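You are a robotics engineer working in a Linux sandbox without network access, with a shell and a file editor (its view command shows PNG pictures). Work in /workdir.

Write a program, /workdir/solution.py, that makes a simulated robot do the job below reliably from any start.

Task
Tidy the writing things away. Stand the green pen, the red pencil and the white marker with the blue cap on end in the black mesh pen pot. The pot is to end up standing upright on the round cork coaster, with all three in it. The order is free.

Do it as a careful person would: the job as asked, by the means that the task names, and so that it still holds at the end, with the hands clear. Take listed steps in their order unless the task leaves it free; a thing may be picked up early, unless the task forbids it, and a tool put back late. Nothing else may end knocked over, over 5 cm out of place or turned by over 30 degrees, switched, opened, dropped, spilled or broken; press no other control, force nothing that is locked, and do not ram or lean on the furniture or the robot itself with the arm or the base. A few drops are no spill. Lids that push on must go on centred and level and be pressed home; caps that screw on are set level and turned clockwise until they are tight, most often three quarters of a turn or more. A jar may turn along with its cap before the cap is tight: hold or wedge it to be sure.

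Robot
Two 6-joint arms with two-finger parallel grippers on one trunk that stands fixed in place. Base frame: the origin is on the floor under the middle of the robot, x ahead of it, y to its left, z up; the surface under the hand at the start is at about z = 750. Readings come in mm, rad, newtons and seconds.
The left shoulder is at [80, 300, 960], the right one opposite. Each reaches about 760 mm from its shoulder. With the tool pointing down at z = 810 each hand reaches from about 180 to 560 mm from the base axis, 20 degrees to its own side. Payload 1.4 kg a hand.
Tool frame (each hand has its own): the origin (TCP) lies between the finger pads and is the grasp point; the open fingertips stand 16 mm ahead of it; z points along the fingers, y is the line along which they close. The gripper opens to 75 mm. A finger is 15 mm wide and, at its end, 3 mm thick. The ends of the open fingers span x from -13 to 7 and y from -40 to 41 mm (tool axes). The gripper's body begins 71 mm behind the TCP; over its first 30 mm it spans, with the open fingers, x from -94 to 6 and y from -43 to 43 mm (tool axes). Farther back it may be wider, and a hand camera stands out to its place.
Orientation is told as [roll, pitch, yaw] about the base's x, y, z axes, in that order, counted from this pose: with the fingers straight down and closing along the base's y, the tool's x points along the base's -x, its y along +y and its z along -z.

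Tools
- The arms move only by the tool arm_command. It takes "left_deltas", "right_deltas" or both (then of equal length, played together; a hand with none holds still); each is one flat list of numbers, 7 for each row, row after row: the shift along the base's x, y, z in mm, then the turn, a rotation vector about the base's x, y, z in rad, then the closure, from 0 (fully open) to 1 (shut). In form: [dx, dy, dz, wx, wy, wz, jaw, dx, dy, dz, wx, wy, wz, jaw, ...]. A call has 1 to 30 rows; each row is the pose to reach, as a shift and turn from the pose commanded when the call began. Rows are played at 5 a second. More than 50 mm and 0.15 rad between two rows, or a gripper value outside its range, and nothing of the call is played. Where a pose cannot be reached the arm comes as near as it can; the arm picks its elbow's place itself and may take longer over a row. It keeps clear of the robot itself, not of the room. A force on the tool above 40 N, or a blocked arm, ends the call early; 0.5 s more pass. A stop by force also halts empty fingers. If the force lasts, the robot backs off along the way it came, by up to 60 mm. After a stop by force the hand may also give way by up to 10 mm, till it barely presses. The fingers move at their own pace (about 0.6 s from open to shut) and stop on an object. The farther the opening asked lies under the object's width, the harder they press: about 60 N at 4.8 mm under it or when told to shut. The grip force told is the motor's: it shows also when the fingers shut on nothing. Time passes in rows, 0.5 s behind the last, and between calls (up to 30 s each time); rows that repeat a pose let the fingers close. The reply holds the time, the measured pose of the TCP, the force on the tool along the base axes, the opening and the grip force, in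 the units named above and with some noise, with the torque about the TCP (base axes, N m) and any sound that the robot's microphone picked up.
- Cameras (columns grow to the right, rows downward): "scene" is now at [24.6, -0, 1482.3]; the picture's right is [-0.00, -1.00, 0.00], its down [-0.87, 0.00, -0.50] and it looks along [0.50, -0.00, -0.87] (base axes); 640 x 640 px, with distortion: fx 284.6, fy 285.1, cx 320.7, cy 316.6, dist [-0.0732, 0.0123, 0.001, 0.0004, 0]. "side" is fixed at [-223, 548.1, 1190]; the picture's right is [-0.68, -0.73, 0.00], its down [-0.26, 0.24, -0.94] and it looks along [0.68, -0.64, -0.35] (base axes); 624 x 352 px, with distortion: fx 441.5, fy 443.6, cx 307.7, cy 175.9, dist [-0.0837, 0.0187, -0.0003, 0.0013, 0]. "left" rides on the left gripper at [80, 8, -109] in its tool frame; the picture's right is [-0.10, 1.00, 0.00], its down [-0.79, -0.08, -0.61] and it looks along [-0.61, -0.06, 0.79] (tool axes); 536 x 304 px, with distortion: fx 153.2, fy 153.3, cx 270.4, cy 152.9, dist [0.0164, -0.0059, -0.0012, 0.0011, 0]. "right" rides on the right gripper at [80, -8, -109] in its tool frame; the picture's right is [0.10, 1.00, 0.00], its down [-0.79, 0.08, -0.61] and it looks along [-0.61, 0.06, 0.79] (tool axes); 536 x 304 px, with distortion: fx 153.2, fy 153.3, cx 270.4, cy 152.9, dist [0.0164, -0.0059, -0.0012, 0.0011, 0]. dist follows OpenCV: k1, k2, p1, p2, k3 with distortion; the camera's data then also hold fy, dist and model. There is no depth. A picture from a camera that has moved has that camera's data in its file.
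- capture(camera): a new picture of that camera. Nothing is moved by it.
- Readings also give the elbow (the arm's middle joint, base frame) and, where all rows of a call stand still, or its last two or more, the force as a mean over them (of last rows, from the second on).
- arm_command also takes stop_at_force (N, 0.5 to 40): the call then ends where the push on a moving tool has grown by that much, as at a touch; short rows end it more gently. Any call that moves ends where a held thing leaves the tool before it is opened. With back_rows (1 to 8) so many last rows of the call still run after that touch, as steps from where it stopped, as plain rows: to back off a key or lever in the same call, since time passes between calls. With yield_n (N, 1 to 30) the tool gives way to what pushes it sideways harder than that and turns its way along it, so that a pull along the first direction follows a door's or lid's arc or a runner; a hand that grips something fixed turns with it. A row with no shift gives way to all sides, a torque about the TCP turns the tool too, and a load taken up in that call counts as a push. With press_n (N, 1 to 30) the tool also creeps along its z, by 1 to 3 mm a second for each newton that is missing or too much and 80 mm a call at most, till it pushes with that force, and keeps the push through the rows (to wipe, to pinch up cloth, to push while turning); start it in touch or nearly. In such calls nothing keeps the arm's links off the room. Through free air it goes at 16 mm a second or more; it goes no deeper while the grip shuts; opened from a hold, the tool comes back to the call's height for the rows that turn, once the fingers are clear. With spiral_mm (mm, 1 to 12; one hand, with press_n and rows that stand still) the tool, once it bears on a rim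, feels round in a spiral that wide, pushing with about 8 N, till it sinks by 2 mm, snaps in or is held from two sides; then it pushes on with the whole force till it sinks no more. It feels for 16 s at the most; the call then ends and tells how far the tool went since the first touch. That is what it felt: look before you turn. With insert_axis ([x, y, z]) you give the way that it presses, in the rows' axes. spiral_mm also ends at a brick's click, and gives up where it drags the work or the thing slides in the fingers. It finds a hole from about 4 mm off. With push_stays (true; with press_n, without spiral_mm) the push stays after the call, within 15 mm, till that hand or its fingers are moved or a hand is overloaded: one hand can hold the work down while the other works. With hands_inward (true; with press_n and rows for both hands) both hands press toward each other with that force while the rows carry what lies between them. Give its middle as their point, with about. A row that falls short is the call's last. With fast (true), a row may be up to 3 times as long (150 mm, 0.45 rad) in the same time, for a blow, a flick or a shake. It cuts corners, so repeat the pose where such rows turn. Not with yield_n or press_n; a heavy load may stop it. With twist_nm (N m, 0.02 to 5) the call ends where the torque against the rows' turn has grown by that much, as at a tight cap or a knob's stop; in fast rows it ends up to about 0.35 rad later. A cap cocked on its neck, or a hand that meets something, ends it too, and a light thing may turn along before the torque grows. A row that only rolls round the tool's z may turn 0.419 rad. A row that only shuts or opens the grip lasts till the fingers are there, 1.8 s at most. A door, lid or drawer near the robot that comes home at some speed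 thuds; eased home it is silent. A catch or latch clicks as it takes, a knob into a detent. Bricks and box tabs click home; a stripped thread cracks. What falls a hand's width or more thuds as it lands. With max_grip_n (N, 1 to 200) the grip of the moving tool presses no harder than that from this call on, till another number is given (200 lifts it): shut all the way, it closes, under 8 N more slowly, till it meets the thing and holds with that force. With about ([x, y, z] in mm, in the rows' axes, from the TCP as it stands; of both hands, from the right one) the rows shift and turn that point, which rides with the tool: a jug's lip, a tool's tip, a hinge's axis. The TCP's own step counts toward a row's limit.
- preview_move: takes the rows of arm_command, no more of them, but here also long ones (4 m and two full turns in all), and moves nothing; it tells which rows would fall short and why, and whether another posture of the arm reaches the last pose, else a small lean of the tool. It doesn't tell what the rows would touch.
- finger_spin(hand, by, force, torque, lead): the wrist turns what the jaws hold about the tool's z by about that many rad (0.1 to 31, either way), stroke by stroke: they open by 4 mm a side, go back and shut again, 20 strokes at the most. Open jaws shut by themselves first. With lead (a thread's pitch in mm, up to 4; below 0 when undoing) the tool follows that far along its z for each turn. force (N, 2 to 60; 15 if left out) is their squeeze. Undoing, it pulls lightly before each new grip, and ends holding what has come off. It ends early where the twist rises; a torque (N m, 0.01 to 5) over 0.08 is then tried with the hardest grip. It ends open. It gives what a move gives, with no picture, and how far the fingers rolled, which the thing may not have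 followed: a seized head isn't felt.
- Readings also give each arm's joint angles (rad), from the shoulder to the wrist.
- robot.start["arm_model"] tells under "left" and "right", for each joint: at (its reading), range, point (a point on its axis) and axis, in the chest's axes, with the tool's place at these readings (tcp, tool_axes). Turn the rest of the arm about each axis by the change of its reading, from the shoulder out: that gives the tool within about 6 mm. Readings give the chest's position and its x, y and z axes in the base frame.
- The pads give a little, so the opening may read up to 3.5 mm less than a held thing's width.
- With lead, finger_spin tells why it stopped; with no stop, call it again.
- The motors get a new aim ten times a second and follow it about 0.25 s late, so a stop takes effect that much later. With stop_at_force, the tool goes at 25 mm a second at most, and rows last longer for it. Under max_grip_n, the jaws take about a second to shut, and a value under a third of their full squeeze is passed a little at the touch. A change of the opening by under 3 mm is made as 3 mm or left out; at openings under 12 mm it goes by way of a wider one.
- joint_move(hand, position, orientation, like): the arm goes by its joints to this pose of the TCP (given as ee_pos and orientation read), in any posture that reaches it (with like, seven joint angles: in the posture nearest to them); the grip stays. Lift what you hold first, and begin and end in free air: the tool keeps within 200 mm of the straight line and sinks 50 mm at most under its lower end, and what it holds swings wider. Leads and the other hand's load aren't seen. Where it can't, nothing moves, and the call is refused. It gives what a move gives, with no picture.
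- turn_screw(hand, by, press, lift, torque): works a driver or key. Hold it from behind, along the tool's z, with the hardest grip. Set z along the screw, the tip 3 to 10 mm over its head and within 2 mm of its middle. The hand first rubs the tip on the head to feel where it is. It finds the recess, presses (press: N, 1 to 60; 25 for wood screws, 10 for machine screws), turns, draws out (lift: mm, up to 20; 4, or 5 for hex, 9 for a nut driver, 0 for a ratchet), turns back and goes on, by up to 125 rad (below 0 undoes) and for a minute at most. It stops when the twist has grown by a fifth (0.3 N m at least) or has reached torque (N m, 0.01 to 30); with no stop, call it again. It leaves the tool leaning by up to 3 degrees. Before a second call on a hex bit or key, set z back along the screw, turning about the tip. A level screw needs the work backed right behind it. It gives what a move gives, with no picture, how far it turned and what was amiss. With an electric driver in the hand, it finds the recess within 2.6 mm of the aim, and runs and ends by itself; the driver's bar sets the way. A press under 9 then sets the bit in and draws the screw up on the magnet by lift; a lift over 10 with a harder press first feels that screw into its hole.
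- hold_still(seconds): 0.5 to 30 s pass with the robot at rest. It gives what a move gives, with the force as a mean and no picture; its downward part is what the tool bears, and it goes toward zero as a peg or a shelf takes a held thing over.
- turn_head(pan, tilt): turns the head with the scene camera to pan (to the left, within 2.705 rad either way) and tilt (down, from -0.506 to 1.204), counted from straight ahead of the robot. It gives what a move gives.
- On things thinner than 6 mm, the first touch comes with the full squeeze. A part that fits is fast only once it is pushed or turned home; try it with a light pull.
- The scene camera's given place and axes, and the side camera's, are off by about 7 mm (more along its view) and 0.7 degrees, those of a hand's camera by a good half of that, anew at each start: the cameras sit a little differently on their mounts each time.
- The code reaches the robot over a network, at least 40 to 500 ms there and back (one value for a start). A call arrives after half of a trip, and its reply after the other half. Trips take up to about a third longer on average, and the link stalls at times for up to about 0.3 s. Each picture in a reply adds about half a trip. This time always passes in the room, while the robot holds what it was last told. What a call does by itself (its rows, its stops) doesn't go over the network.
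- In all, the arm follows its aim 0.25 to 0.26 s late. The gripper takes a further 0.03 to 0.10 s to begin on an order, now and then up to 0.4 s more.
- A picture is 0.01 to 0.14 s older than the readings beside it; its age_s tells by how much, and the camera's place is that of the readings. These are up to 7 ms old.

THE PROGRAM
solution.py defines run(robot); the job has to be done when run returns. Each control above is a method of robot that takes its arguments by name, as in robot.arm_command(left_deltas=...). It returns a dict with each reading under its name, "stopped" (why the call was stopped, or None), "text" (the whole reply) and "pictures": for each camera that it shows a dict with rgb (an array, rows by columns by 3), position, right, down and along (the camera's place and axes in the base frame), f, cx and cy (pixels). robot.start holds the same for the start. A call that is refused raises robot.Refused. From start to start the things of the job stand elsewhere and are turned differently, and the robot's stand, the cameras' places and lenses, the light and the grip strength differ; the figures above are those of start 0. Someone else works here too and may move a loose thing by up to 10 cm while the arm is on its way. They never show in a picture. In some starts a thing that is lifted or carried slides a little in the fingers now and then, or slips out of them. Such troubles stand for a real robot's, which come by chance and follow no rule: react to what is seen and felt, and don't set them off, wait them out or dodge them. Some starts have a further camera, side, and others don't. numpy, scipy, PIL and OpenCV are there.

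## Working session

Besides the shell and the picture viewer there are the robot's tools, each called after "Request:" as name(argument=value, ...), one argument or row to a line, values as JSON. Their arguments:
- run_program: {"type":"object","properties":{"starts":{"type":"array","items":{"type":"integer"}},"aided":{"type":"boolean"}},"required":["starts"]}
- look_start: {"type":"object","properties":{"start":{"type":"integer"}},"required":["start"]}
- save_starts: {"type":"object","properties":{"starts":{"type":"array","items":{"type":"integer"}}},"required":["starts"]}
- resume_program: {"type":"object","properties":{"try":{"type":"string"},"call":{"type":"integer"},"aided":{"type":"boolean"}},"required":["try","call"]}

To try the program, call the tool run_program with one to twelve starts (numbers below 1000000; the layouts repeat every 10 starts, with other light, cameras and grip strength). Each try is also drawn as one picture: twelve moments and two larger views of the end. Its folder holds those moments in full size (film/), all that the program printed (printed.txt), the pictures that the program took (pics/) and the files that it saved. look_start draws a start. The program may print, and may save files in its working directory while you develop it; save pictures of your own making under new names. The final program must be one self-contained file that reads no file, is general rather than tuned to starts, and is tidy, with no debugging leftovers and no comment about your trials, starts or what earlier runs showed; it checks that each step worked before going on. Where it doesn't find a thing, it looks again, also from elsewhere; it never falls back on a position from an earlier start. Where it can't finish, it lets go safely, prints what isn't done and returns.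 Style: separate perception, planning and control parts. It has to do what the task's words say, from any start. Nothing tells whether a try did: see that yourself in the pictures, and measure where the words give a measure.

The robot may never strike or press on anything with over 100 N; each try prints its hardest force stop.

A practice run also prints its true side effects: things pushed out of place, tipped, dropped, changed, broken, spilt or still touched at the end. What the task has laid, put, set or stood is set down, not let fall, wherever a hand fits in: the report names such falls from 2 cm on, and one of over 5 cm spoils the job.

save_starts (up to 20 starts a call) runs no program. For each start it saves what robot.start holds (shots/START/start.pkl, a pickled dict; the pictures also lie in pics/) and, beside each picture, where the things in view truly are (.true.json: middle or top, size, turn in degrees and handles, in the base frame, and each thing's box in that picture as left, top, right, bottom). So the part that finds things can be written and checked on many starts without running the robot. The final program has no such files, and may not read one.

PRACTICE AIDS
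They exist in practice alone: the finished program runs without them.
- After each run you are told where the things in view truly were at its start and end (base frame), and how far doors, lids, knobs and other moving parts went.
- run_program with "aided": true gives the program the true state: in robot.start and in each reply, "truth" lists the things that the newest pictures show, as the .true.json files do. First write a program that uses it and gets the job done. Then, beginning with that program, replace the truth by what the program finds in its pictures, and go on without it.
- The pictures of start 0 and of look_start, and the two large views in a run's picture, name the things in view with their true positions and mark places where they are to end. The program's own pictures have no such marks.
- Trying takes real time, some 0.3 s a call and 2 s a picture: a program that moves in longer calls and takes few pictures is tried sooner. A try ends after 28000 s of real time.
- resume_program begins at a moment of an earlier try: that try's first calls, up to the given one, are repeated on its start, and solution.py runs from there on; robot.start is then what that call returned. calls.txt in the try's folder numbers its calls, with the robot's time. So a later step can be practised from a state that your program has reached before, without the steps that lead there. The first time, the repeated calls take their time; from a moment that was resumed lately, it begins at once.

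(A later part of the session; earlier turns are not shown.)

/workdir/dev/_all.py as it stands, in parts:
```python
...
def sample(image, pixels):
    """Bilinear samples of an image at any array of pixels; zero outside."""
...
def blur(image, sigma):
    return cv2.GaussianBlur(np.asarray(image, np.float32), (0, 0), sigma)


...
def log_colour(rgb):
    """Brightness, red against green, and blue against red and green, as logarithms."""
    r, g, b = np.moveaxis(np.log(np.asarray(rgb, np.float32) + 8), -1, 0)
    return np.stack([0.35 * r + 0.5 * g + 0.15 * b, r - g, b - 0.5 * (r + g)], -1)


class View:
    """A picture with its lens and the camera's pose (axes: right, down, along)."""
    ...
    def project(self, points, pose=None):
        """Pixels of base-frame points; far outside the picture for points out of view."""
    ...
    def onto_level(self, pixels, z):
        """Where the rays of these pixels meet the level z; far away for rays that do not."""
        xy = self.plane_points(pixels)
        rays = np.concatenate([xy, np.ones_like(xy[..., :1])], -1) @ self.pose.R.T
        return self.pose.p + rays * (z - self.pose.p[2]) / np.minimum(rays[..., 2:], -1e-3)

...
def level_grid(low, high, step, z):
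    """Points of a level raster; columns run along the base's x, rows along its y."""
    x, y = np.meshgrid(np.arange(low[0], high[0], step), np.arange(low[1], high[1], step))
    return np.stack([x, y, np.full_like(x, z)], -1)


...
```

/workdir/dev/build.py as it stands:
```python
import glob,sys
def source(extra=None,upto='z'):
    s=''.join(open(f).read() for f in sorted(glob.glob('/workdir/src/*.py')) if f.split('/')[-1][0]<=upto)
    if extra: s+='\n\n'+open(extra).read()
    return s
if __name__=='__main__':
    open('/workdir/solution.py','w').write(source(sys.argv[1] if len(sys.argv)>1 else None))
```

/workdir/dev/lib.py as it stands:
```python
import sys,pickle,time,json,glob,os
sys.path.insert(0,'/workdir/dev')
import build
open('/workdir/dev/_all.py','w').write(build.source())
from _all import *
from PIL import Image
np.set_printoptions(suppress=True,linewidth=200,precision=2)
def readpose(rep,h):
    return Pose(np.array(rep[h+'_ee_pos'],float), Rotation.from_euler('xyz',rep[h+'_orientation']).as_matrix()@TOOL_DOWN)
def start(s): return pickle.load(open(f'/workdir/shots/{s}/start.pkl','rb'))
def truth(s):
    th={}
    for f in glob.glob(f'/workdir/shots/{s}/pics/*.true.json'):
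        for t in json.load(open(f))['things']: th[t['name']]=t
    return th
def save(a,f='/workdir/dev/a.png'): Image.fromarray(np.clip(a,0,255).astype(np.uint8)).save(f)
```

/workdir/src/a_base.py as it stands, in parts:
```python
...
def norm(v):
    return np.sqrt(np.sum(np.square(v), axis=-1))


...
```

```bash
    def links(self, q):
        """Places of shoulder, elbow, wrist pitch, wrist yaw and TCP, and the six links' axes."""
        q = np.asarray(q, float)
        frames = [axis_turns(2, q[..., 0])]
        for k in range(1, 6):
            frames.append(frames[-1] @ axis_turns(self.AXES[k], q[..., k]))
        frames[5] = frames[5] @ self.TOOL_AHEAD
        shoulder = self.base + self.offset * frames[0][..., 0]
        elbow = shoulder + self.upper * frames[1][..., 2]
        pitch = elbow + frames[2] @ self.fore
        yaw = pitch + self.wrist * frames[3][..., 0]
        return [shoulder, elbow, pitch, yaw, yaw + frames[5] @ self.tcp], frames

    def pose(self, q):
        places, frames = self.links(q)
        return Pose(places[4], frames[5])

    def bones(self, q):
        """The middle lines of upper arm, elbow, forearm, wrist, wrist motor and gripper motor."""
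        (shoulder, elbow, pitch, yaw, _), frames = self.links(q)
        knuckle = elbow + frames[2] @ [50.0, 0, self.fore[2]]
        lines = [(shoulder, elbow), (elbow, knuckle), (knuckle, pitch), (pitch, yaw),
                 (yaw, yaw + 42 * frames[3][..., 2]), (yaw, yaw + 70 * frames[5][..., 2])]
        return np.stack([np.stack(line, -2) for line in lines], -3)

    def balls(self, q):
        """Middles of balls of LINK_RADIUS that make up the arm."""
        bones = self.bones(q)
        return np.concatenate([np.linspace(bones[..., k, 0, :], bones[..., k, 1, :], count + 1, axis=-2)[..., 1:, :]
                               for k, count in enumerate((6, 2, 5, 2, 1, 2))], -2)

    def jacobian(self, q):
        places, frames = self.links(q)
        axes = [frames[0][:, 2], frames[1][:, 1], frames[2][:, 1], frames[3][:, 1], frames[4][:, 2], frames[5][:, 2]]
        points = [self.base] + places[:4] + [places[3]]
        return np.array([np.concatenate([np.cross(a, places[4] - p), a]) for a, p in zip(axes, points)]).T

    def solve(self, pose):
        """Postures for TCP poses, and how far (rad) each is from a limit; below zero if out of reach."""
        centre = pose.p - pose.R @ self.tcp - self.base
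        swing = bearing(centre)
        local = axis_turns(2, -swing) @ pose.R @ self.TOOL_AHEAD.T
        pitch = wrapped(np.arctan2(-local[..., 2, 0], local[..., 0, 0]) - np.pi / 2) + np.pi / 2
        yaw = np.arcsin(np.clip(local[..., 1, 0], -1, 1))
        roll = np.arctan2(-local[..., 1, 2], local[..., 1, 1])
        out = norm(centre[..., :2]) - self.offset - self.wrist * np.cos(pitch)
        up = centre[..., 2] + self.wrist * np.sin(pitch)
        fore = norm(self.fore)
        cosine = (out ** 2 + up ** 2 - self.upper ** 2 - fore ** 2) / (2 * self.upper * fore)
        bend = np.arccos(np.clip(cosine, -1, 1))
        shoulder = np.arctan2(out, up) - np.arctan2(fore * np.sin(bend), self.upper + fore * np.cos(bend))
        elbow = bend - np.arctan2(self.fore[0], self.fore[2])
        q = np.stack([swing, shoulder, elbow, pitch - shoulder - elbow, yaw, roll], -1)
        margin = np.minimum(q - self.limits[0], self.limits[1] - q).min(-1)
        return q, np.minimum(margin, 1.5 * (0.93 - cosine))
E
cat > dev/t8.py <<'E'
from lib import *
NAMES={'marker':'marker pen','pen':'pen','pencil':'pencil'}
def simfit(A,B):
    M,_=cv2.estimateAffinePartial2D(np.float32(A),np.float32(B),method=cv2.LMEDS);return M
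for s in map(int,sys.argv[1:]) if len(sys.argv)>1 else range(20):
    st=start(s);th=truth(s);sv=View(st['pictures']['scene']);t0=time.time()
    K={h:Kinematics(st['arm_model'][h],st['chest position']) for h in HANDS}
    for h in HANDS:
        sv.hide_behind([readpose(st,h).apply(p) for p in finger_parts(75)+BODY_PARTS+CAMERA_PARTS],12)
    dm=DeskMap(sv);views=[sv];o=''
    for h in HANDS:
        v=View(st['pictures'][h]);T=readpose(st,h);M=T.inverse()@v.pose
        sh=mount_shift(v,M,75)
        if sh is not None: T=v.pose@M.shifted(sh).inverse()
        v.hide_behind([T.apply(p) for p in finger_parts(75)+BODY_PARTS],2)
        P=dm.locate(v,v.pose);o+=' %.2f'%v.match+('*' if sh is None else '')
        if P is not None: v.pose=P;views.append(v)
    within=lambda P:(dm.depth(P)>-60)&(dm.depth(P)<420)&(np.abs(P[...,1])<520)
    G=level_grid((200,-480),(740,480),4.,750).reshape(-1,3);G=G[within(G)]
    t1=time.time()
    pot=find_pot(views,G,lambda p:np.full(len(p),750.));co=find_coaster(views,G);t2=time.time()
    R={k.name:find_lying(views,k,within) for k in KINDS};t3=time.time()
    A=[];B=[];n=[]
    for nm,p in [('pen pot',pot),('coaster',co)]+[(NAMES[k],r and r.rod.middle) for k,r in R.items()]:
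        if p is None: print('MISS',nm);continue
        A.append(p[:2]);B.append(th[nm]['centre'][:2]);n.append(nm)
    A=np.array(A);B=np.array(B);a=A-A.mean(0);b=B-B.mean(0);z=np.linalg.lstsq((a[:,0]+1j*a[:,1])[:,None],b[:,0]+1j*b[:,1],rcond=None)[0][0]
    res=np.abs((a[:,0]+1j*a[:,1])*z-(b[:,0]+1j*b[:,1]))
    print(s,o,'edge %.0f %.0f'%(dm.edge_point@dm.inward,np.degrees(bearing(dm.inward))),'res',res.round(1),'sc %.3f'%abs(z),'yaw',[round(np.degrees(wrapped(bearing(r.rod.axis)-np.radians(th[NAMES[k]]['yaw'])))) for k,r in R.items() if r],
      'pot %.2f'%(find_pot.last[0].sum()/find_pot.last[1].sum()),'co %.2f'%(find_coaster.last[0].sum()/find_coaster.last[1].sum()),[(round(r.score),round(r.seen.sum()/r.in_view.sum(),2).item()) for r in R.values() if r],'t %.1f %.1f %.1f'%(t1-t0,t2-t1,t3-t2))
E
rm src/b_desk.py; python3 dev/t8.py
```

```text
0  0.84 0.85 edge 302 0 res [2.1 5.2 0.3 2.2 6.7] sc 0.991 yaw [-1, 0, 179] pot 0.90 co 0.66 [(87, 0.64), (66, 0.94), (70, 0.74)] t 1.0 0.7 0.8
1  0.85 0.84 edge 251 0 res [0.8 0.2 0.4 0.5 0.3] sc 0.977 yaw [1, -3, 1] pot 0.93 co 0.61 [(38, 0.47), (73, 0.96), (36, 0.58)] t 1.0 0.7 0.8
MISS pen
2  0.76 0.77 edge 380 0 res [3.7 1.3 1.8 0.9] sc 0.996 yaw [0, 0] pot 0.76 co 0.72 [(42, 0.48), (44, 0.59)] t 0.8 0.6 0.8
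3  0.87 0.74* edge 188 45 res [3.1 0.4 1.2 2.4 1.8] sc 1.012 yaw [-1, 0, 1] pot 0.91 co 0.81 [(70, 0.62), (96, 0.96), (77, 0.77)] t 0.7 0.6 0.9
4  0.86 0.76 edge 356 -1 res [2.2 7.9 1.6 3.2 5.4] sc 0.966 yaw [-2, -1, 179] pot 1.03 co 0.70 [(86, 0.69), (56, 0.71), (108, 0.76)] t 0.9 0.7 0.8
MISS marker pen
5  0.82 0.84 edge 254 1 res [5.5 1.5 4.7 0.8] sc 0.989 yaw [0, 1] pot 0.73 co 0.70 [(61, 0.92), (74, 0.91)] t 1.0 0.7 0.7
MISS marker pen
6  0.76 0.76 edge 347 0 res [4.1 1.2 3.4 1.7] sc 0.995 yaw [0, 0] pot 0.70 co 0.75 [(56, 0.65), (115, 0.81)] t 0.7 0.7 0.9
MISS pen pot
7  0.82 0.81 edge 242 0 res [1.8 2.5 3.2 0.9] sc 1.003 yaw [-1, 0, -1] pot 0.33 co 0.49 [(57, 0.58), (55, 0.81), (108, 0.86)] t 0.8 0.7 0.7
MISS pen pot
8  0.87 0.82 edge 257 0 res [0.3 1.7 1.8 0.8] sc 0.996 yaw [-1, 0, 0] pot 0.48 co 0.83 [(57, 0.56), (30, 0.93), (70, 0.58)] t 0.8 0.7 0.8
9  0.84 0.80 edge 344 0 res [1.  4.  2.7 1.2 2.4] sc 1.002 yaw [-4, -1, -180] pot 0.65 co 0.79 [(57, 0.48), (76, 0.96), (52, 0.7)] t 0.8 0.7 0.8
10  0.87 0.88 edge 302 1 res [2.1 5.5 0.4 2.1 7. ] sc 0.983 yaw [0, 0, 180] pot 1.07 co 0.71 [(102, 0.78), (72, 0.96), (85, 0.74)] t 0.8 0.7 0.8
11  0.86 0.83 edge 257 0 res [1.1 0.5 0.2 0.9 0.1] sc 0.969 yaw [-1, -3, -1] pot 1.11 co 0.63 [(44, 0.53), (77, 0.94), (48, 0.67)] t 0.8 0.8 0.9
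12  0.81 0.77 edge 407 1 res [2.3 0.6 0.6 1.  1.2] sc 1.010 yaw [0, -1, 1] pot 0.89 co 0.85 [(76, 0.69), (39, 0.77), (117, 0.8)] t 0.8 0.8 0.9
13  0.86 0.64* edge 209 45 res [2.4 2.2 1.6 2.  2. ] sc 1.005 yaw [-1, 0, 1] pot 0.67 co 0.70 [(62, 0.53), (86, 0.94), (38, 0.72)] t 0.8 0.6 1.0
14  0.79 0.76 edge 347 -1 res [4.  8.2 2.1 3.1 5.1] sc 0.978 yaw [-2, -1, 179] pot 0.60 co 0.62 [(65, 0.51), (17, 0.57), (72, 0.75)] t 0.8 0.8 0.9
MISS marker pen
15  0.82 0.85 edge 257 1 res [4.5 1.2 4.2 1.6] sc 0.986 yaw [0, 1] pot 0.85 co 0.70 [(37, 0.67), (62, 0.87)] t 0.9 0.8 0.7
MISS marker pen
16  0.80 0.83 edge 344 1 res [1.6 1.5 1.6 2. ] sc 0.986 yaw [0, 0] pot 1.08 co 0.84 [(68, 0.72), (132, 0.9)] t 0.9 0.7 0.9
17  0.87 0.86 edge 257 0 res [0.8 1.6 1.5 2.6 1.4] sc 0.986 yaw [-1, 0, 0] pot 0.64 co 0.66 [(86, 0.82), (101, 0.99), (159, 0.92)] t 0.8 0.7 0.8
18  0.87 0.85 edge 242 0 res [1.8 1.2 0.5 1.4 0.2] sc 0.983 yaw [-1, 0, -1] pot 0.61 co 0.67 [(55, 0.54), (24, 0.91), (74, 0.71)] t 0.9 0.8 0.9
19  0.84 0.84 edge 341 1 res [1.5 4.8 3.4 1.5 2.8] sc 1.004 yaw [-2, 0, -179] pot 0.75 co 0.83 [(62, 0.47), (84, 0.97), (91, 0.82)] t 0.8 0.8 0.8
```

```bash
cd /workdir; cat > dev/t9.py <<'E'
from lib import *
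rows=[]
for s,c in ((5,'scene'),(7,'scene'),(7,'left'),(8,'left'),(14,'left')):
    v=View(start(s)['pictures'][c]);m=v.marks
    a=np.dstack([m['red'],m['green'],m['blue']])*255;b=np.dstack([m['white'],m['white'],m['white']*.5+m['dark']*.5])*255
    im=[v.rgb,a,b]
    im=[i[200:400,100:500] if c=='scene' else i[0:200,20:420] for i in im]
    rows.append(np.hstack(im))
save(cv2.resize(np.vstack(rows),None,fx=1.3,fy=1.3,interpolation=cv2.INTER_CUBIC))
# neutral colour on the pad
for s in range(0,20,2):
    o=[]
    for c in ('scene','left','right'):
        v=View(start(s)['pictures'][c]);C=v.colour;k=(C[...,0]>0.25)&(np.abs(C[...,1])<0.15)&(v.rgb.max(-1)<250)
        o.append(np.median(C[k],0))
    print(s,*o)
E
python3 dev/t9.py
```

```text
0 [ 0.59  0.08 -0.17] [ 0.43  0.05 -0.08] [ 0.38  0.07 -0.17]
2 [ 0.67  0.14 -0.26] [ 0.42  0.05 -0.06] [ 0.34  0.07 -0.13]
4 [ 0.51  0.06 -0.12] [ 0.49  0.06 -0.08] [ 0.39  0.06 -0.11]
6 [ 0.75  0.14 -0.25] [ 0.44  0.06 -0.08] [ 0.4   0.07 -0.14]
8 [ 0.69  0.13 -0.22] [ 0.41  0.06 -0.1 ] [ 0.41  0.07 -0.12]
10 [ 0.51  0.05 -0.1 ] [ 0.43  0.05 -0.08] [ 0.35  0.07 -0.17]
12 [ 0.47  0.06 -0.1 ] [ 0.49  0.05 -0.06] [ 0.36  0.07 -0.13]
14 [ 0.54  0.1  -0.26] [ 0.48  0.06 -0.08] [ 0.44  0.07 -0.13]
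16 [ 0.39  0.07 -0.12] [ 0.41  0.07 -0.1 ] [ 0.31  0.09 -0.18]
18 [ 0.75  0.14 -0.23] [ 0.43  0.05 -0.1 ] [ 0.43  0.06 -0.12]
```

View /workdir/dev/a.png

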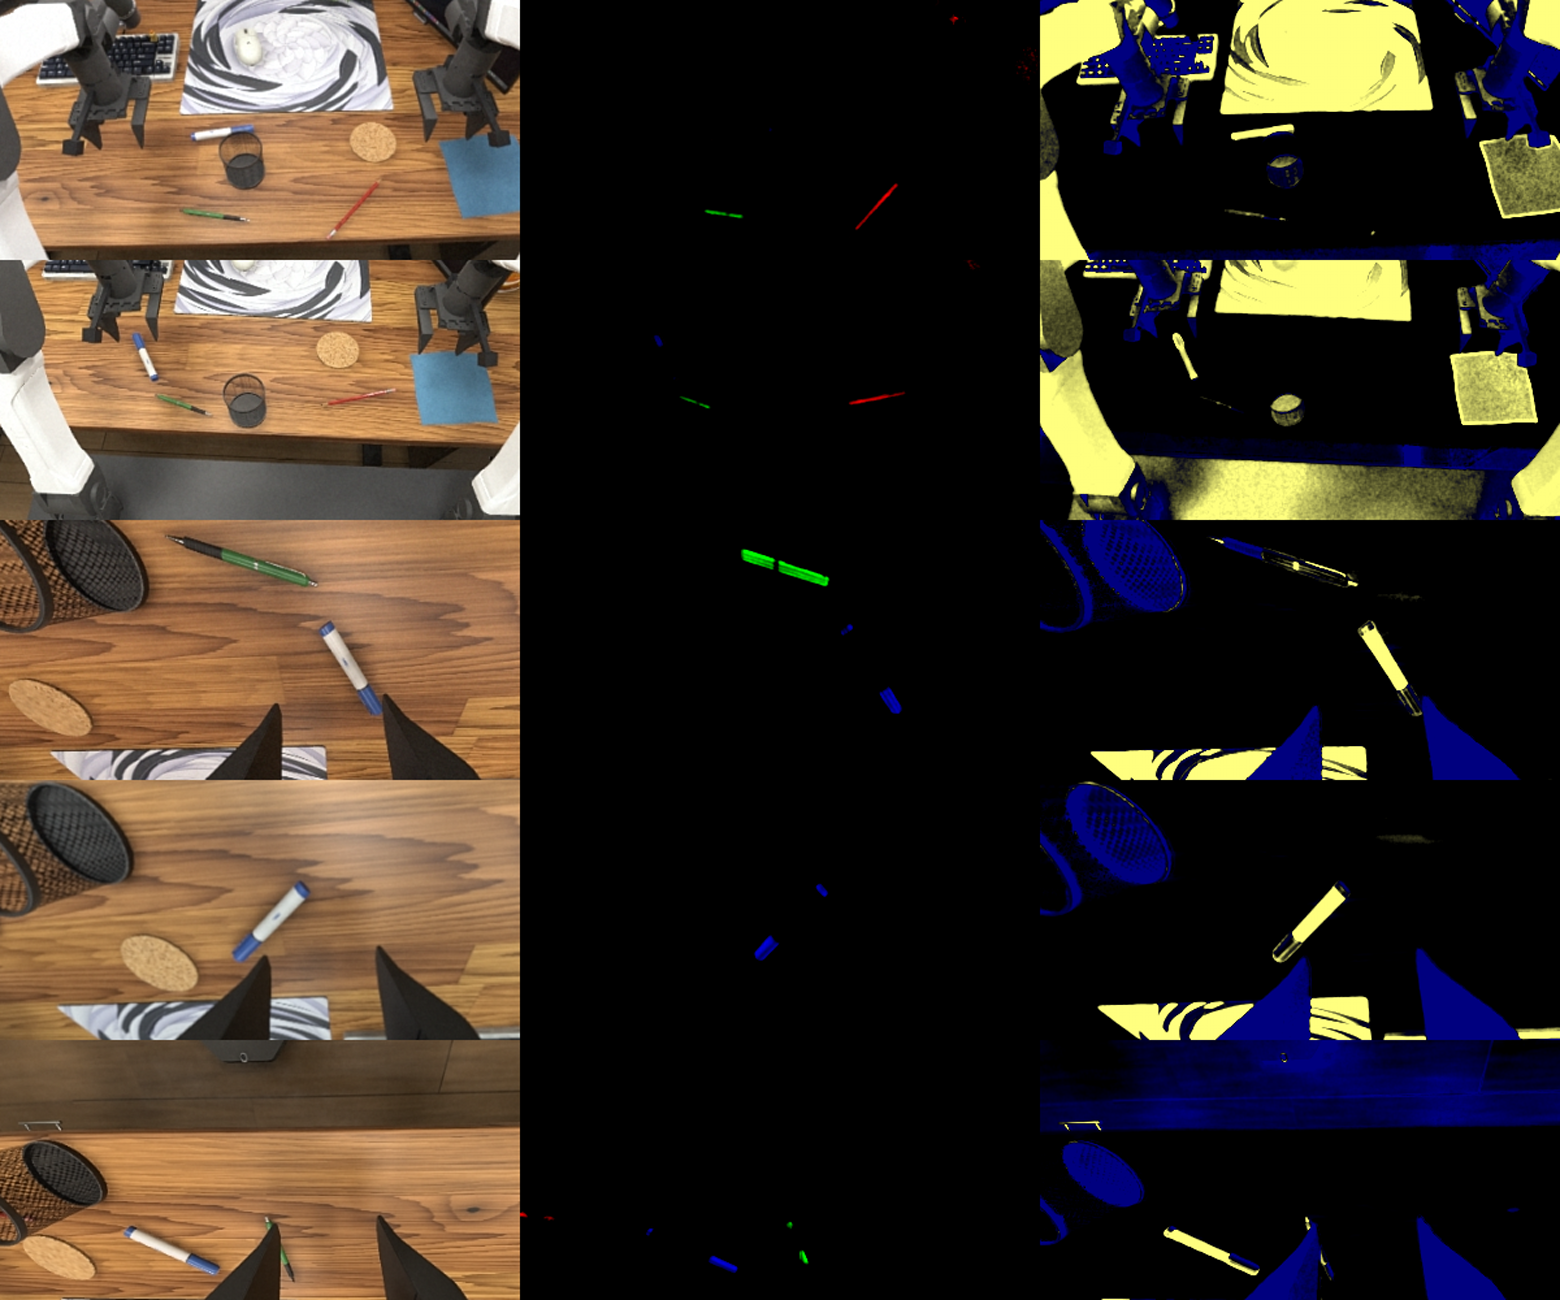

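```bash
cd /workdir; cat > dev/t10.py <<'E'
from lib import *
G=level_grid((330,-450),(600,450),6.,750).reshape(-1,3)
out={}
for s in range(20):
    st=start(s);th=truth(s)
    for c in ('scene','left','right'):
        v=View(st['pictures'][c]);C=log_colour(v.rgb)
        f=sample(C,v.project(G));w=(f[:,0]>3.8)&(f[:,1]>0.15)&(f[:,1]<0.7)&(f[:,2]<-0.35);w&=f[:,0]>np.percentile(f[w,0],80)-0.35
        wood=np.median(f[w],0)
        k=(C[...,0]>wood[0]+0.2)&(np.abs(C[...,1])<0.12)&(v.rgb.max(-1)<250)
        white=np.median(C[k],0)
        B=blur(C,0.5).reshape(-1,3);P=v.onto_level(np.argwhere(np.ones(C.shape[:2]))[:,::-1],755)
        r={'wood':wood,'white':white-[wood[0],0,0]}
        for n,key in (('marker pen',lambda B:B[:,2]),('pen',lambda B:-B[:,2]-1.5*B[:,1]),('pencil',lambda B:B[:,2]+1.5*B[:,1]),('microfibre cloth',None),('pen pot',0),('coaster',0)):
            if n not in th: continue
            m=norm(P[:,:2]-th[n]['centre'][:2])<(90 if key else 22)
            if m.sum()<(1500 if key else 80): continue
            b=B[m]
            if key: b=b[np.argsort(-key(b))[:max(8,int(m.sum()*0.008))]]
            r[n]=np.median(b,0)-[wood[0],0,0]
        for k,x in r.items(): out.setdefault((k,c=='scene'),[]).append(x)
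for k,x in sorted(out.items()):
    x=np.array(x);x=np.c_[x,x[:,2]+1.5*x[:,1],x[:,2]+.5*x[:,1]];print(k,len(x),'p10',np.percentile(x,10,0),'med',np.median(x,0),'p90',np.percentile(x,90,0))
for sc in (True,False): print(np.corrcoef(np.array(out['wood',sc]).T,np.array(out['white',sc]).T)[[1,2],[4,5]])
E
python3 dev/t10.py
```

```text
('coaster', False) 40 p10 [-1.08  0.15 -0.56 -0.16 -0.42] med [ 0.21  0.24 -0.49 -0.13 -0.37] p90 [ 0.32  0.29 -0.24 -0.02 -0.16]
('coaster', True) 20 p10 [ 0.24  0.2  -0.51 -0.17 -0.39] med [ 0.25  0.22 -0.48 -0.15 -0.37] p90 [ 0.28  0.24 -0.46 -0.14 -0.35]
('marker pen', False) 36 p10 [-0.68 -0.32  0.49  0.14  0.39] med [-0.48 -0.26  0.56  0.17  0.44] p90 [-0.27 -0.2   0.64  0.22  0.49]
('marker pen', True) 20 p10 [-0.6  -0.3   0.35  0.15  0.29] med [-0.44 -0.25  0.55  0.16  0.43] p90 [-0.17 -0.12  0.6   0.2   0.45]
('microfibre cloth', False) 18 p10 [-0.68 -0.37  0.19 -0.19  0.09] med [-0.32 -0.33  0.34 -0.17  0.16] p90 [-0.27 -0.2   0.37 -0.11  0.2 ]
('microfibre cloth', True) 18 p10 [-1.22 -0.38 -0.18 -0.19 -0.13] med [-0.31 -0.33  0.32 -0.16  0.15] p90 [-0.21  0.11  0.38 -0.02  0.19]
('pen', False) 28 p10 [-0.84 -0.46 -0.47 -0.97 -0.59] med [-0.4  -0.36 -0.32 -0.87 -0.49] p90 [-0.19 -0.27 -0.25 -0.76 -0.43]
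('pen', True) 20 p10 [-0.48 -0.34 -0.42 -0.82 -0.54] med [-0.31 -0.26 -0.36 -0.73 -0.46] p90 [-0.2  -0.18 -0.28 -0.65 -0.43]
('pen pot', False) 38 p10 [-0.95 -0.   -0.14 -0.03 -0.1 ] med [-0.87  0.05 -0.08  0.   -0.05] p90 [-0.67  0.13 -0.02  0.03 -0.01]
('pen pot', True) 20 p10 [-0.76  0.   -0.09 -0.02 -0.06] med [-0.69  0.04 -0.06 -0.01 -0.04] p90 [-0.56  0.06 -0.03  0.01 -0.02]
('pencil', False) 38 p10 [-0.74  0.55 -0.81  0.35 -0.31] med [-0.55  0.88 -0.67  0.69 -0.19] p90 [-0.39  1.13 -0.43  0.93 -0.13]
('pencil', True) 20 p10 [-0.55  0.76 -0.79  0.47 -0.32] med [-0.42  0.84 -0.69  0.56 -0.27] p90 [-0.35  0.93 -0.62  0.66 -0.23]
('white', False) 40 p10 [ 0.3  -0.02 -0.06 -0.03 -0.05] med [ 0.39  0.02 -0.02  0.01 -0.01] p90 [0.51 0.05 0.03 0.04 0.03]
('white', True) 20 p10 [ 0.37 -0.02 -0.06 -0.03 -0.04] med [ 0.45  0.01 -0.02 -0.02 -0.02] p90 [ 0.53  0.02  0.   -0.   -0.  ]
('wood', False) 40 p10 [ 4.81  0.29 -0.62 -0.11 -0.44] med [ 4.94  0.32 -0.57 -0.08 -0.4 ] p90 [ 5.09  0.35 -0.5  -0.04 -0.35]
('wood', True) 20 p10 [ 4.85  0.28 -0.58 -0.1  -0.42] med [ 4.99  0.31 -0.55 -0.09 -0.39] p90 [ 5.06  0.33 -0.51 -0.06 -0.37]
[0.94 0.88]
[0.85 0.29]
```

```bash
cd /workdir; ls -la . src dev runs; wc -l src/*.py; cat src/a_base.py src/b_view.py
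```

```text
.:
total 52
drwxr-xr-x  8 agent agent  4096 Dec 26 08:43 .
drwxr-xr-x 22 root  root   4096 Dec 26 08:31 ..
drwxr-xr-x  2 agent agent  4096 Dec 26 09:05 dev
drwxr-xr-x  2 agent agent  4096 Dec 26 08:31 pics
drwxr-xr-x  5 agent agent  4096 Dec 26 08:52 runs
drwxr-xr-x 22 agent agent  4096 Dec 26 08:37 shots
-rw-r--r--  1 agent agent 18802 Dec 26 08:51 solution.py
drwxr-xr-x  2 agent agent  4096 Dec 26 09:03 src
drwxr-xr-x  3 agent agent  4096 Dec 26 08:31 start0

dev:
total 6764
drwxr-xr-x 2 agent agent    4096 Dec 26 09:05 .
drwxr-xr-x 8 agent agent    4096 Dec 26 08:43 ..
-rw-r--r-- 1 agent agent   38586 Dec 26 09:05 _all.py
-rw-r--r-- 1 agent agent 1278730 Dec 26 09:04 a.png
-rw-r--r-- 1 agent agent 1043683 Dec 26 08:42 b.png
-rw-r--r-- 1 agent agent     330 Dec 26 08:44 build.py
-rw-r--r-- 1 agent agent    1932 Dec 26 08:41 kin0.py
-rw-r--r-- 1 agent agent     720 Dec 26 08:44 lib.py
-rw-r--r-- 1 agent agent     559 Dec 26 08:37 list.py
-rw-r--r-- 1 agent agent 2730743 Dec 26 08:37 m5.png
-rw-r--r-- 1 agent agent 1751587 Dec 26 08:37 m9.png
-rw-r--r-- 1 agent agent     604 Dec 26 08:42 mont.py
-rw-r--r-- 1 agent agent     552 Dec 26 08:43 t1.py
-rw-r--r-- 1 agent agent    1498 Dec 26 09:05 t10.py
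-rw-r--r-- 1 agent agent    1008 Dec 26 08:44 t2.py
-rw-r--r-- 1 agent agent     870 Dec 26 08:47 t3.py
-rw-r--r-- 1 agent agent     499 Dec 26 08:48 t4.py
-rw-r--r-- 1 agent agent    1462 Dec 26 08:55 t5.py
-rw-r--r-- 1 agent agent    1051 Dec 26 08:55 t6.py
-rw-r--r-- 1 agent agent    2537 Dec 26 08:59 t7.py
-rw-r--r-- 1 agent agent    2223 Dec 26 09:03 t8.py
-rw-r--r-- 1 agent agent     738 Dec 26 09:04 t9.py
-rw-r--r-- 1 agent agent    1349 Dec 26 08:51 x1.py

runs:
total 20
drwxr-xr-x 5 agent agent 4096 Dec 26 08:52 .
drwxr-xr-x 8 agent agent 4096 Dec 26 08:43 ..
drwxr-xr-x 4 agent agent 4096 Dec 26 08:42 002_start0
drwxr-xr-x 4 agent agent 4096 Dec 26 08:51 003_start0
drwxr-xr-x 4 agent agent 4096 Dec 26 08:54 004_start1

src:
total 56
drwxr-xr-x 2 agent agent  4096 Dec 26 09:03 .
drwxr-xr-x 8 agent agent  4096 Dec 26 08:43 ..
-rw-r--r-- 1 agent agent  5720 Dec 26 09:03 a_base.py
-rw-r--r-- 1 agent agent  6397 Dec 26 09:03 b_view.py
-rw-r--r-- 1 agent agent  8782 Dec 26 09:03 c_desk.py
-rw-r--r-- 1 agent agent 10957 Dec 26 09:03 d_things.py
-rw-r--r-- 1 agent agent  6730 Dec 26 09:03 e_arm.py
  184 src/a_base.py
  132 src/b_view.py
  160 src/c_desk.py
  211 src/d_things.py
  136 src/e_arm.py
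  823 total
"""Stand a pen, a pencil and a marker in the mesh pot, and the pot on the coaster.

Parts: geometry, the things of the job, perception (pictures to places), planning
(places to paths), control (paths to calls) and the job.  Units: mm, rad, newtons.

The head camera's picture of the desk defines the frame in which everything is found
and planned.  Each hand picture is matched against it, which tells where that hand
really is, whatever its motors read.
"""
import itertools
from dataclasses import dataclass, field, replace
from functools import cached_property, lru_cache

import cv2
import numpy as np
from scipy import ndimage
from scipy.spatial import cKDTree
from scipy.spatial.transform import Rotation

# ======================================================================
# Geometry
# ======================================================================

UP = np.array([0.0, 0.0, 1.0])
TOOL_DOWN = np.diag([-1.0, 1.0, -1.0])
HANDS = ("left", "right")


def norm(v):
    return np.sqrt(np.sum(np.square(v), axis=-1))


def unit(v):
    v = np.asarray(v, float)
    return v / np.maximum(norm(v), 1e-9)[..., None]


def turn(vector):
    return Rotation.from_rotvec(vector).as_matrix()


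def rotvec(matrix):
    return Rotation.from_matrix(matrix).as_rotvec()


def wrapped(angle):
    return (angle + np.pi) % (2 * np.pi) - np.pi


def heading(angle):
    """Level unit vectors at these angles from the base's x."""
    angle = np.asarray(angle, float)
    return np.stack([np.cos(angle), np.sin(angle), np.zeros_like(angle)], -1)


def bearing(v):
    return np.arctan2(v[..., 1], v[..., 0])


def at_height(points, z):
    points = np.asarray(points, float)
    return np.concatenate([points[..., :2], np.zeros_like(points[..., :1]) + np.asarray(z)[..., None]], -1)


def ramp(x, low, high):
    return np.clip((x - low) / (high - low), 0, 1)


def all_pairings(*values):
    """Every combination of the given lists, as one flat array for each list."""
    return [grid.ravel() for grid in np.meshgrid(*values, indexing="ij")]


def segment_distance(points, start, end):
    along = end - start
    share = np.clip(np.sum((points - start) * along, -1) / np.sum(along * along, -1), 0, 1)
    return norm(points - start - share[..., None] * along)


def climb(score, seeds, sigma, rounds=9, keep=10, brood=14):
    """The best parameters that a narrowing random search finds from the seeds, and their score."""
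    random = np.random.default_rng(1)
    params = np.asarray(seeds, float)
    for k in range(rounds):
        best = params[np.argsort(-score(params))[:keep]]
        offspring = np.repeat(best, brood, 0)
        params = np.concatenate([best, offspring + random.normal(size=offspring.shape) * sigma * 0.72 ** k])
    values = score(params)
    return params[np.argmax(values)], float(values.max())


@dataclass(frozen=True)
class Pose:
    """A place p and axes R (columns), or stacks of them."""
    p: np.ndarray
    R: np.ndarray

    def __matmul__(self, other):
        return Pose(self.p + self.R @ other.p, self.R @ other.R)

    def __getitem__(self, index):
        return Pose(self.p[index], self.R[index])

    def inverse(self):
        return Pose(-self.R.T @ self.p, self.R.T)

    def apply(self, points):
        points = np.asarray(points, float)
        return points @ np.swapaxes(self.R, -1, -2) + (self.p[..., None, :] if points.ndim > 1 else self.p)

    def shifted(self, shift):
        return Pose(self.p + shift, self.R)

    def nudged(self, step):
        """Shifted by step[:3] and turned about its own place by step[3:], in the base's axes."""
        return Pose(self.p + step[:3], turn(step[3:]) @ self.R)

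    def step_to(self, other):
        return np.concatenate([other.p - self.p, rotvec(other.R @ self.R.T)])


# ======================================================================
# The things of the job
# ======================================================================

DESK_Z = 750.0
POT_RADIUS, POT_INSIDE, POT_HEIGHT, POT_FLOOR = 40.0, 36.5, 98.0, 3.0
COASTER_RADIUS, COASTER_HEIGHT = 50.0, 6.0


@dataclass(frozen=True)
class Kind:
    """A writing thing.  Bands are (colour, from, to, radius, weight), counted from its back end."""
    name: str
    length: float
    radius: float
    bands: tuple
    grips: tuple


MARKER = Kind("marker", 135, 9.0, (("blue", 0, 8, 7.5, 1.5), ("white", 8, 87, 8.3, 0.6),
                                   ("blue", 89, 135, 9.0, 1.5)), (16, 119))
PEN = Kind("pen", 142, 5.0, (("green", 7, 53, 4.8, 1.2), ("green", 57, 87, 4.8, 1.2),
                             ("dark", 87, 122, 4.8, 0.5)), (21, 114))
PENCIL = Kind("pencil", 172, 4.0, (("red", 0, 10.5, 3.8, 0.5), ("red", 24.5, 160, 3.8, 1.0)), (36, 140))
KINDS = (MARKER, PEN, PENCIL)


@dataclass(frozen=True)
class Rod:
    """A writing thing in place: its back end and the direction toward its front end."""
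    kind: Kind
    back: np.ndarray
    axis: np.ndarray

    def at(self, s):
        return self.back + np.multiply.outer(s, self.axis)

    @property
    def ends(self):
        return self.at([0.0, self.kind.length])

    @property
    def middle(self):
        return self.at(self.kind.length / 2)

    @property
    def foot(self):
        return min(self.ends, key=lambda end: end[2])

    def moved(self, pose):
        return Rod(self.kind, pose.apply(self.back), pose.R @ self.axis)


@dataclass
class Scene:
    """What is known of the desk.  The pot is given by the middle of its underside."""
    pot: np.ndarray = None
    coaster: np.ndarray = None
    lying: dict = field(default_factory=dict)
    potted: dict = field(default_factory=dict)

    def off_centre(self):
        return norm(self.pot[:2] - self.coaster[:2])


# ======================================================================
# Perception: pictures
# ======================================================================

WOOD_HUE = np.array([0.0, 0.36, -0.66], np.float32)


def sample(image, pixels):
    """Bilinear samples of an image at any array of pixels; zero outside."""
    flat = np.asarray(pixels, np.float32).reshape(-1, 2)
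    padded = np.zeros((-(-len(flat) // 2048) * 2048, 2), np.float32)
    padded[:len(flat)] = flat
    out = cv2.remap(image, padded.reshape(-1, 2048, 2), None, cv2.INTER_LINEAR)
    return out.reshape((-1,) + image.shape[2:])[:len(flat)].reshape(np.shape(pixels)[:-1] + image.shape[2:])


def blur(image, sigma):
    return cv2.GaussianBlur(np.asarray(image, np.float32), (0, 0), sigma)


def masked_blur(image, mask, sigma):
    return blur(image * mask, sigma) / np.maximum(blur(mask, sigma), 1e-3)


def log_colour(rgb):
    """Brightness, red against green, and blue against red and green, as logarithms."""
    r, g, b = np.moveaxis(np.log(np.asarray(rgb, np.float32) + 8), -1, 0)
    return np.stack([0.35 * r + 0.5 * g + 0.15 * b, r - g, b - 0.5 * (r + g)], -1)


class View:
    """A picture with its lens and the camera's pose (axes: right, down, along)."""

    def __init__(self, picture):
        self.rgb = np.asarray(picture["rgb"])[..., :3].astype(np.float32)
        axes = np.column_stack([picture["right"], picture["down"], picture["along"]])
        self.pose = Pose(np.array(picture["position"], float), Rotation.from_matrix(axes).as_matrix())
        self.focal = np.array([picture["f"], picture.get("fy", picture["f"])], float)
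        self.centre = np.array([picture["cx"], picture["cy"]], float)
        self.dist = np.array(picture.get("dist", np.zeros(5)), float)
        self.size = np.array(self.rgb.shape[1::-1])
        self.widest = 1.3 * np.max(norm(self.plane_points(self.size * [[0, 0], [1, 0], [0, 1], [1, 1]]))) ** 2
        self.free_depth = np.full(self.rgb.shape[:2], 5000.0, np.float32)

    def distort(self, xy):
        k1, k2, p1, p2, k3 = self.dist[:5]
        x, y = xy[..., 0], xy[..., 1]
        r2 = x * x + y * y
        radial = 1 + r2 * (k1 + r2 * (k2 + r2 * k3))
        return np.stack([x * radial + 2 * p1 * x * y + p2 * (r2 + 2 * x * x),
                         y * radial + p1 * (r2 + 2 * y * y) + 2 * p2 * x * y], -1)

    def plane_points(self, pixels):
        wanted = (np.asarray(pixels, float) - self.centre) / self.focal
        xy = wanted.copy()
        for _ in range(12):
            xy += wanted - self.distort(xy)
        return xy

    def depth(self, points):
        return (points - self.pose.p) @ self.pose.R[:, 2]

    def pixel_size(self, points):
        """Millimetres that a pixel spans at these points."""
        return np.maximum(self.depth(points), 1) / self.focal[0]

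    def project(self, points, pose=None):
        """Pixels of base-frame points; far outside the picture for points out of view."""
        pose = pose or self.pose
        local = (np.asarray(points, float) - pose.p) @ pose.R
        depth = local[..., 2:]
        xy = local[..., :2] / np.maximum(depth, 1e-3)
        seen = (depth > 1) & (xy[..., :1] ** 2 + xy[..., 1:] ** 2 < self.widest)
        return np.where(seen, self.distort(np.where(seen, xy, 0)) * self.focal + self.centre, -1e4)

    def onto_level(self, pixels, z):
        """Where the rays of these pixels meet the level z; far away for rays that do not."""
        xy = self.plane_points(pixels)
        rays = np.concatenate([xy, np.ones_like(xy[..., :1])], -1) @ self.pose.R.T
        return self.pose.p + rays * (z - self.pose.p[2]) / np.minimum(rays[..., 2:], -1e-3)

    def hide_behind(self, parts, grow):
        """Notes that convex parts of the robot, given as points, cover what lies behind them."""
        for points in parts:
            pixels = self.project(points)
            seen = pixels[:, 0] > -1e3
            if seen.sum() >= 3:
                depth = max(float(np.percentile(self.depth(points[seen]), 60)), 30.0)
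                hull = cv2.convexHull(np.rint(pixels[seen]).astype(np.int32))
                cover = np.full_like(self.free_depth, 5000.0)
                cv2.fillConvexPoly(cover, hull, depth)
                cv2.polylines(cover, [hull], True, depth, 1 + 2 * int(min(grow * self.focal[0] / depth, 12)))
                np.minimum(self.free_depth, cover, out=self.free_depth)

    def sees(self, points, pixels=None):
        pixels = self.project(points) if pixels is None else pixels
        return sample(self.free_depth, pixels) > np.maximum(self.depth(points), 1)

    def uncovered(self, pixels):
        """Whether these pixels lie in the picture and show no part of the robot."""
        return sample(self.free_depth, pixels) > 4990

    @cached_property
    def colour(self):
        """Log colour with the wood's brightness at zero and the colour cast taken out."""
        colour = log_colour(self.rgb)
        flat = colour[::2, ::2].reshape(-1, 3)
        warm = (flat[:, 0] > 4.0) & (flat[:, 1] > 0.2) & (flat[:, 1] < 0.7) & (flat[:, 2] < -0.35)
        if warm.sum() < 300:
            return colour - np.array([np.log(145), 0, 0], np.float32)
        warm &= flat[:, 0] >= np.percentile(flat[warm, 0], 90) - 0.5
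        return colour - np.median(flat[warm], axis=0) + WOOD_HUE

    @cached_property
    def marks(self):
        """For each colour of the things, how much each pixel looks like it (0 to 1)."""
        light, red, blue = np.moveaxis(blur(self.colour, 0.5), -1, 0)
        magenta, bright = blue + 1.5 * red, ramp(light, -2.0, -1.5)
        grey = ramp(np.hypot(red, 0.6 * blue), 0.36, 0.2)
        return {"red": ramp(magenta, 0.15, 0.6) * ramp(red, 0.3, 0.45) * bright,
                "green": ramp(-magenta, 0.35, 0.9) * ramp(-red, -0.1, 0.15) * bright,
                "blue": ramp(blue + 0.5 * red, 0.15, 0.45) * ramp(magenta, -0.12, 0.08) * ramp(red, 0.1, -0.05) * bright,
                "white": grey * ramp(light, -0.45, -0.1),
                "dark": ramp(light, -0.35, -0.85) * ramp(np.hypot(red, 0.6 * blue), 0.6, 0.4)}

    @cached_property
    def wood(self):
        off = blur(self.colour, 1.0) - WOOD_HUE
        wood = (off[..., 0] > -0.6) & (np.abs(off[..., 1] - 0.02) < 0.2) & (np.abs(off[..., 2] + 0.02) < 0.33)
        return cv2.erode(wood.astype(np.float32), np.ones((3, 3)), borderValue=0)
```

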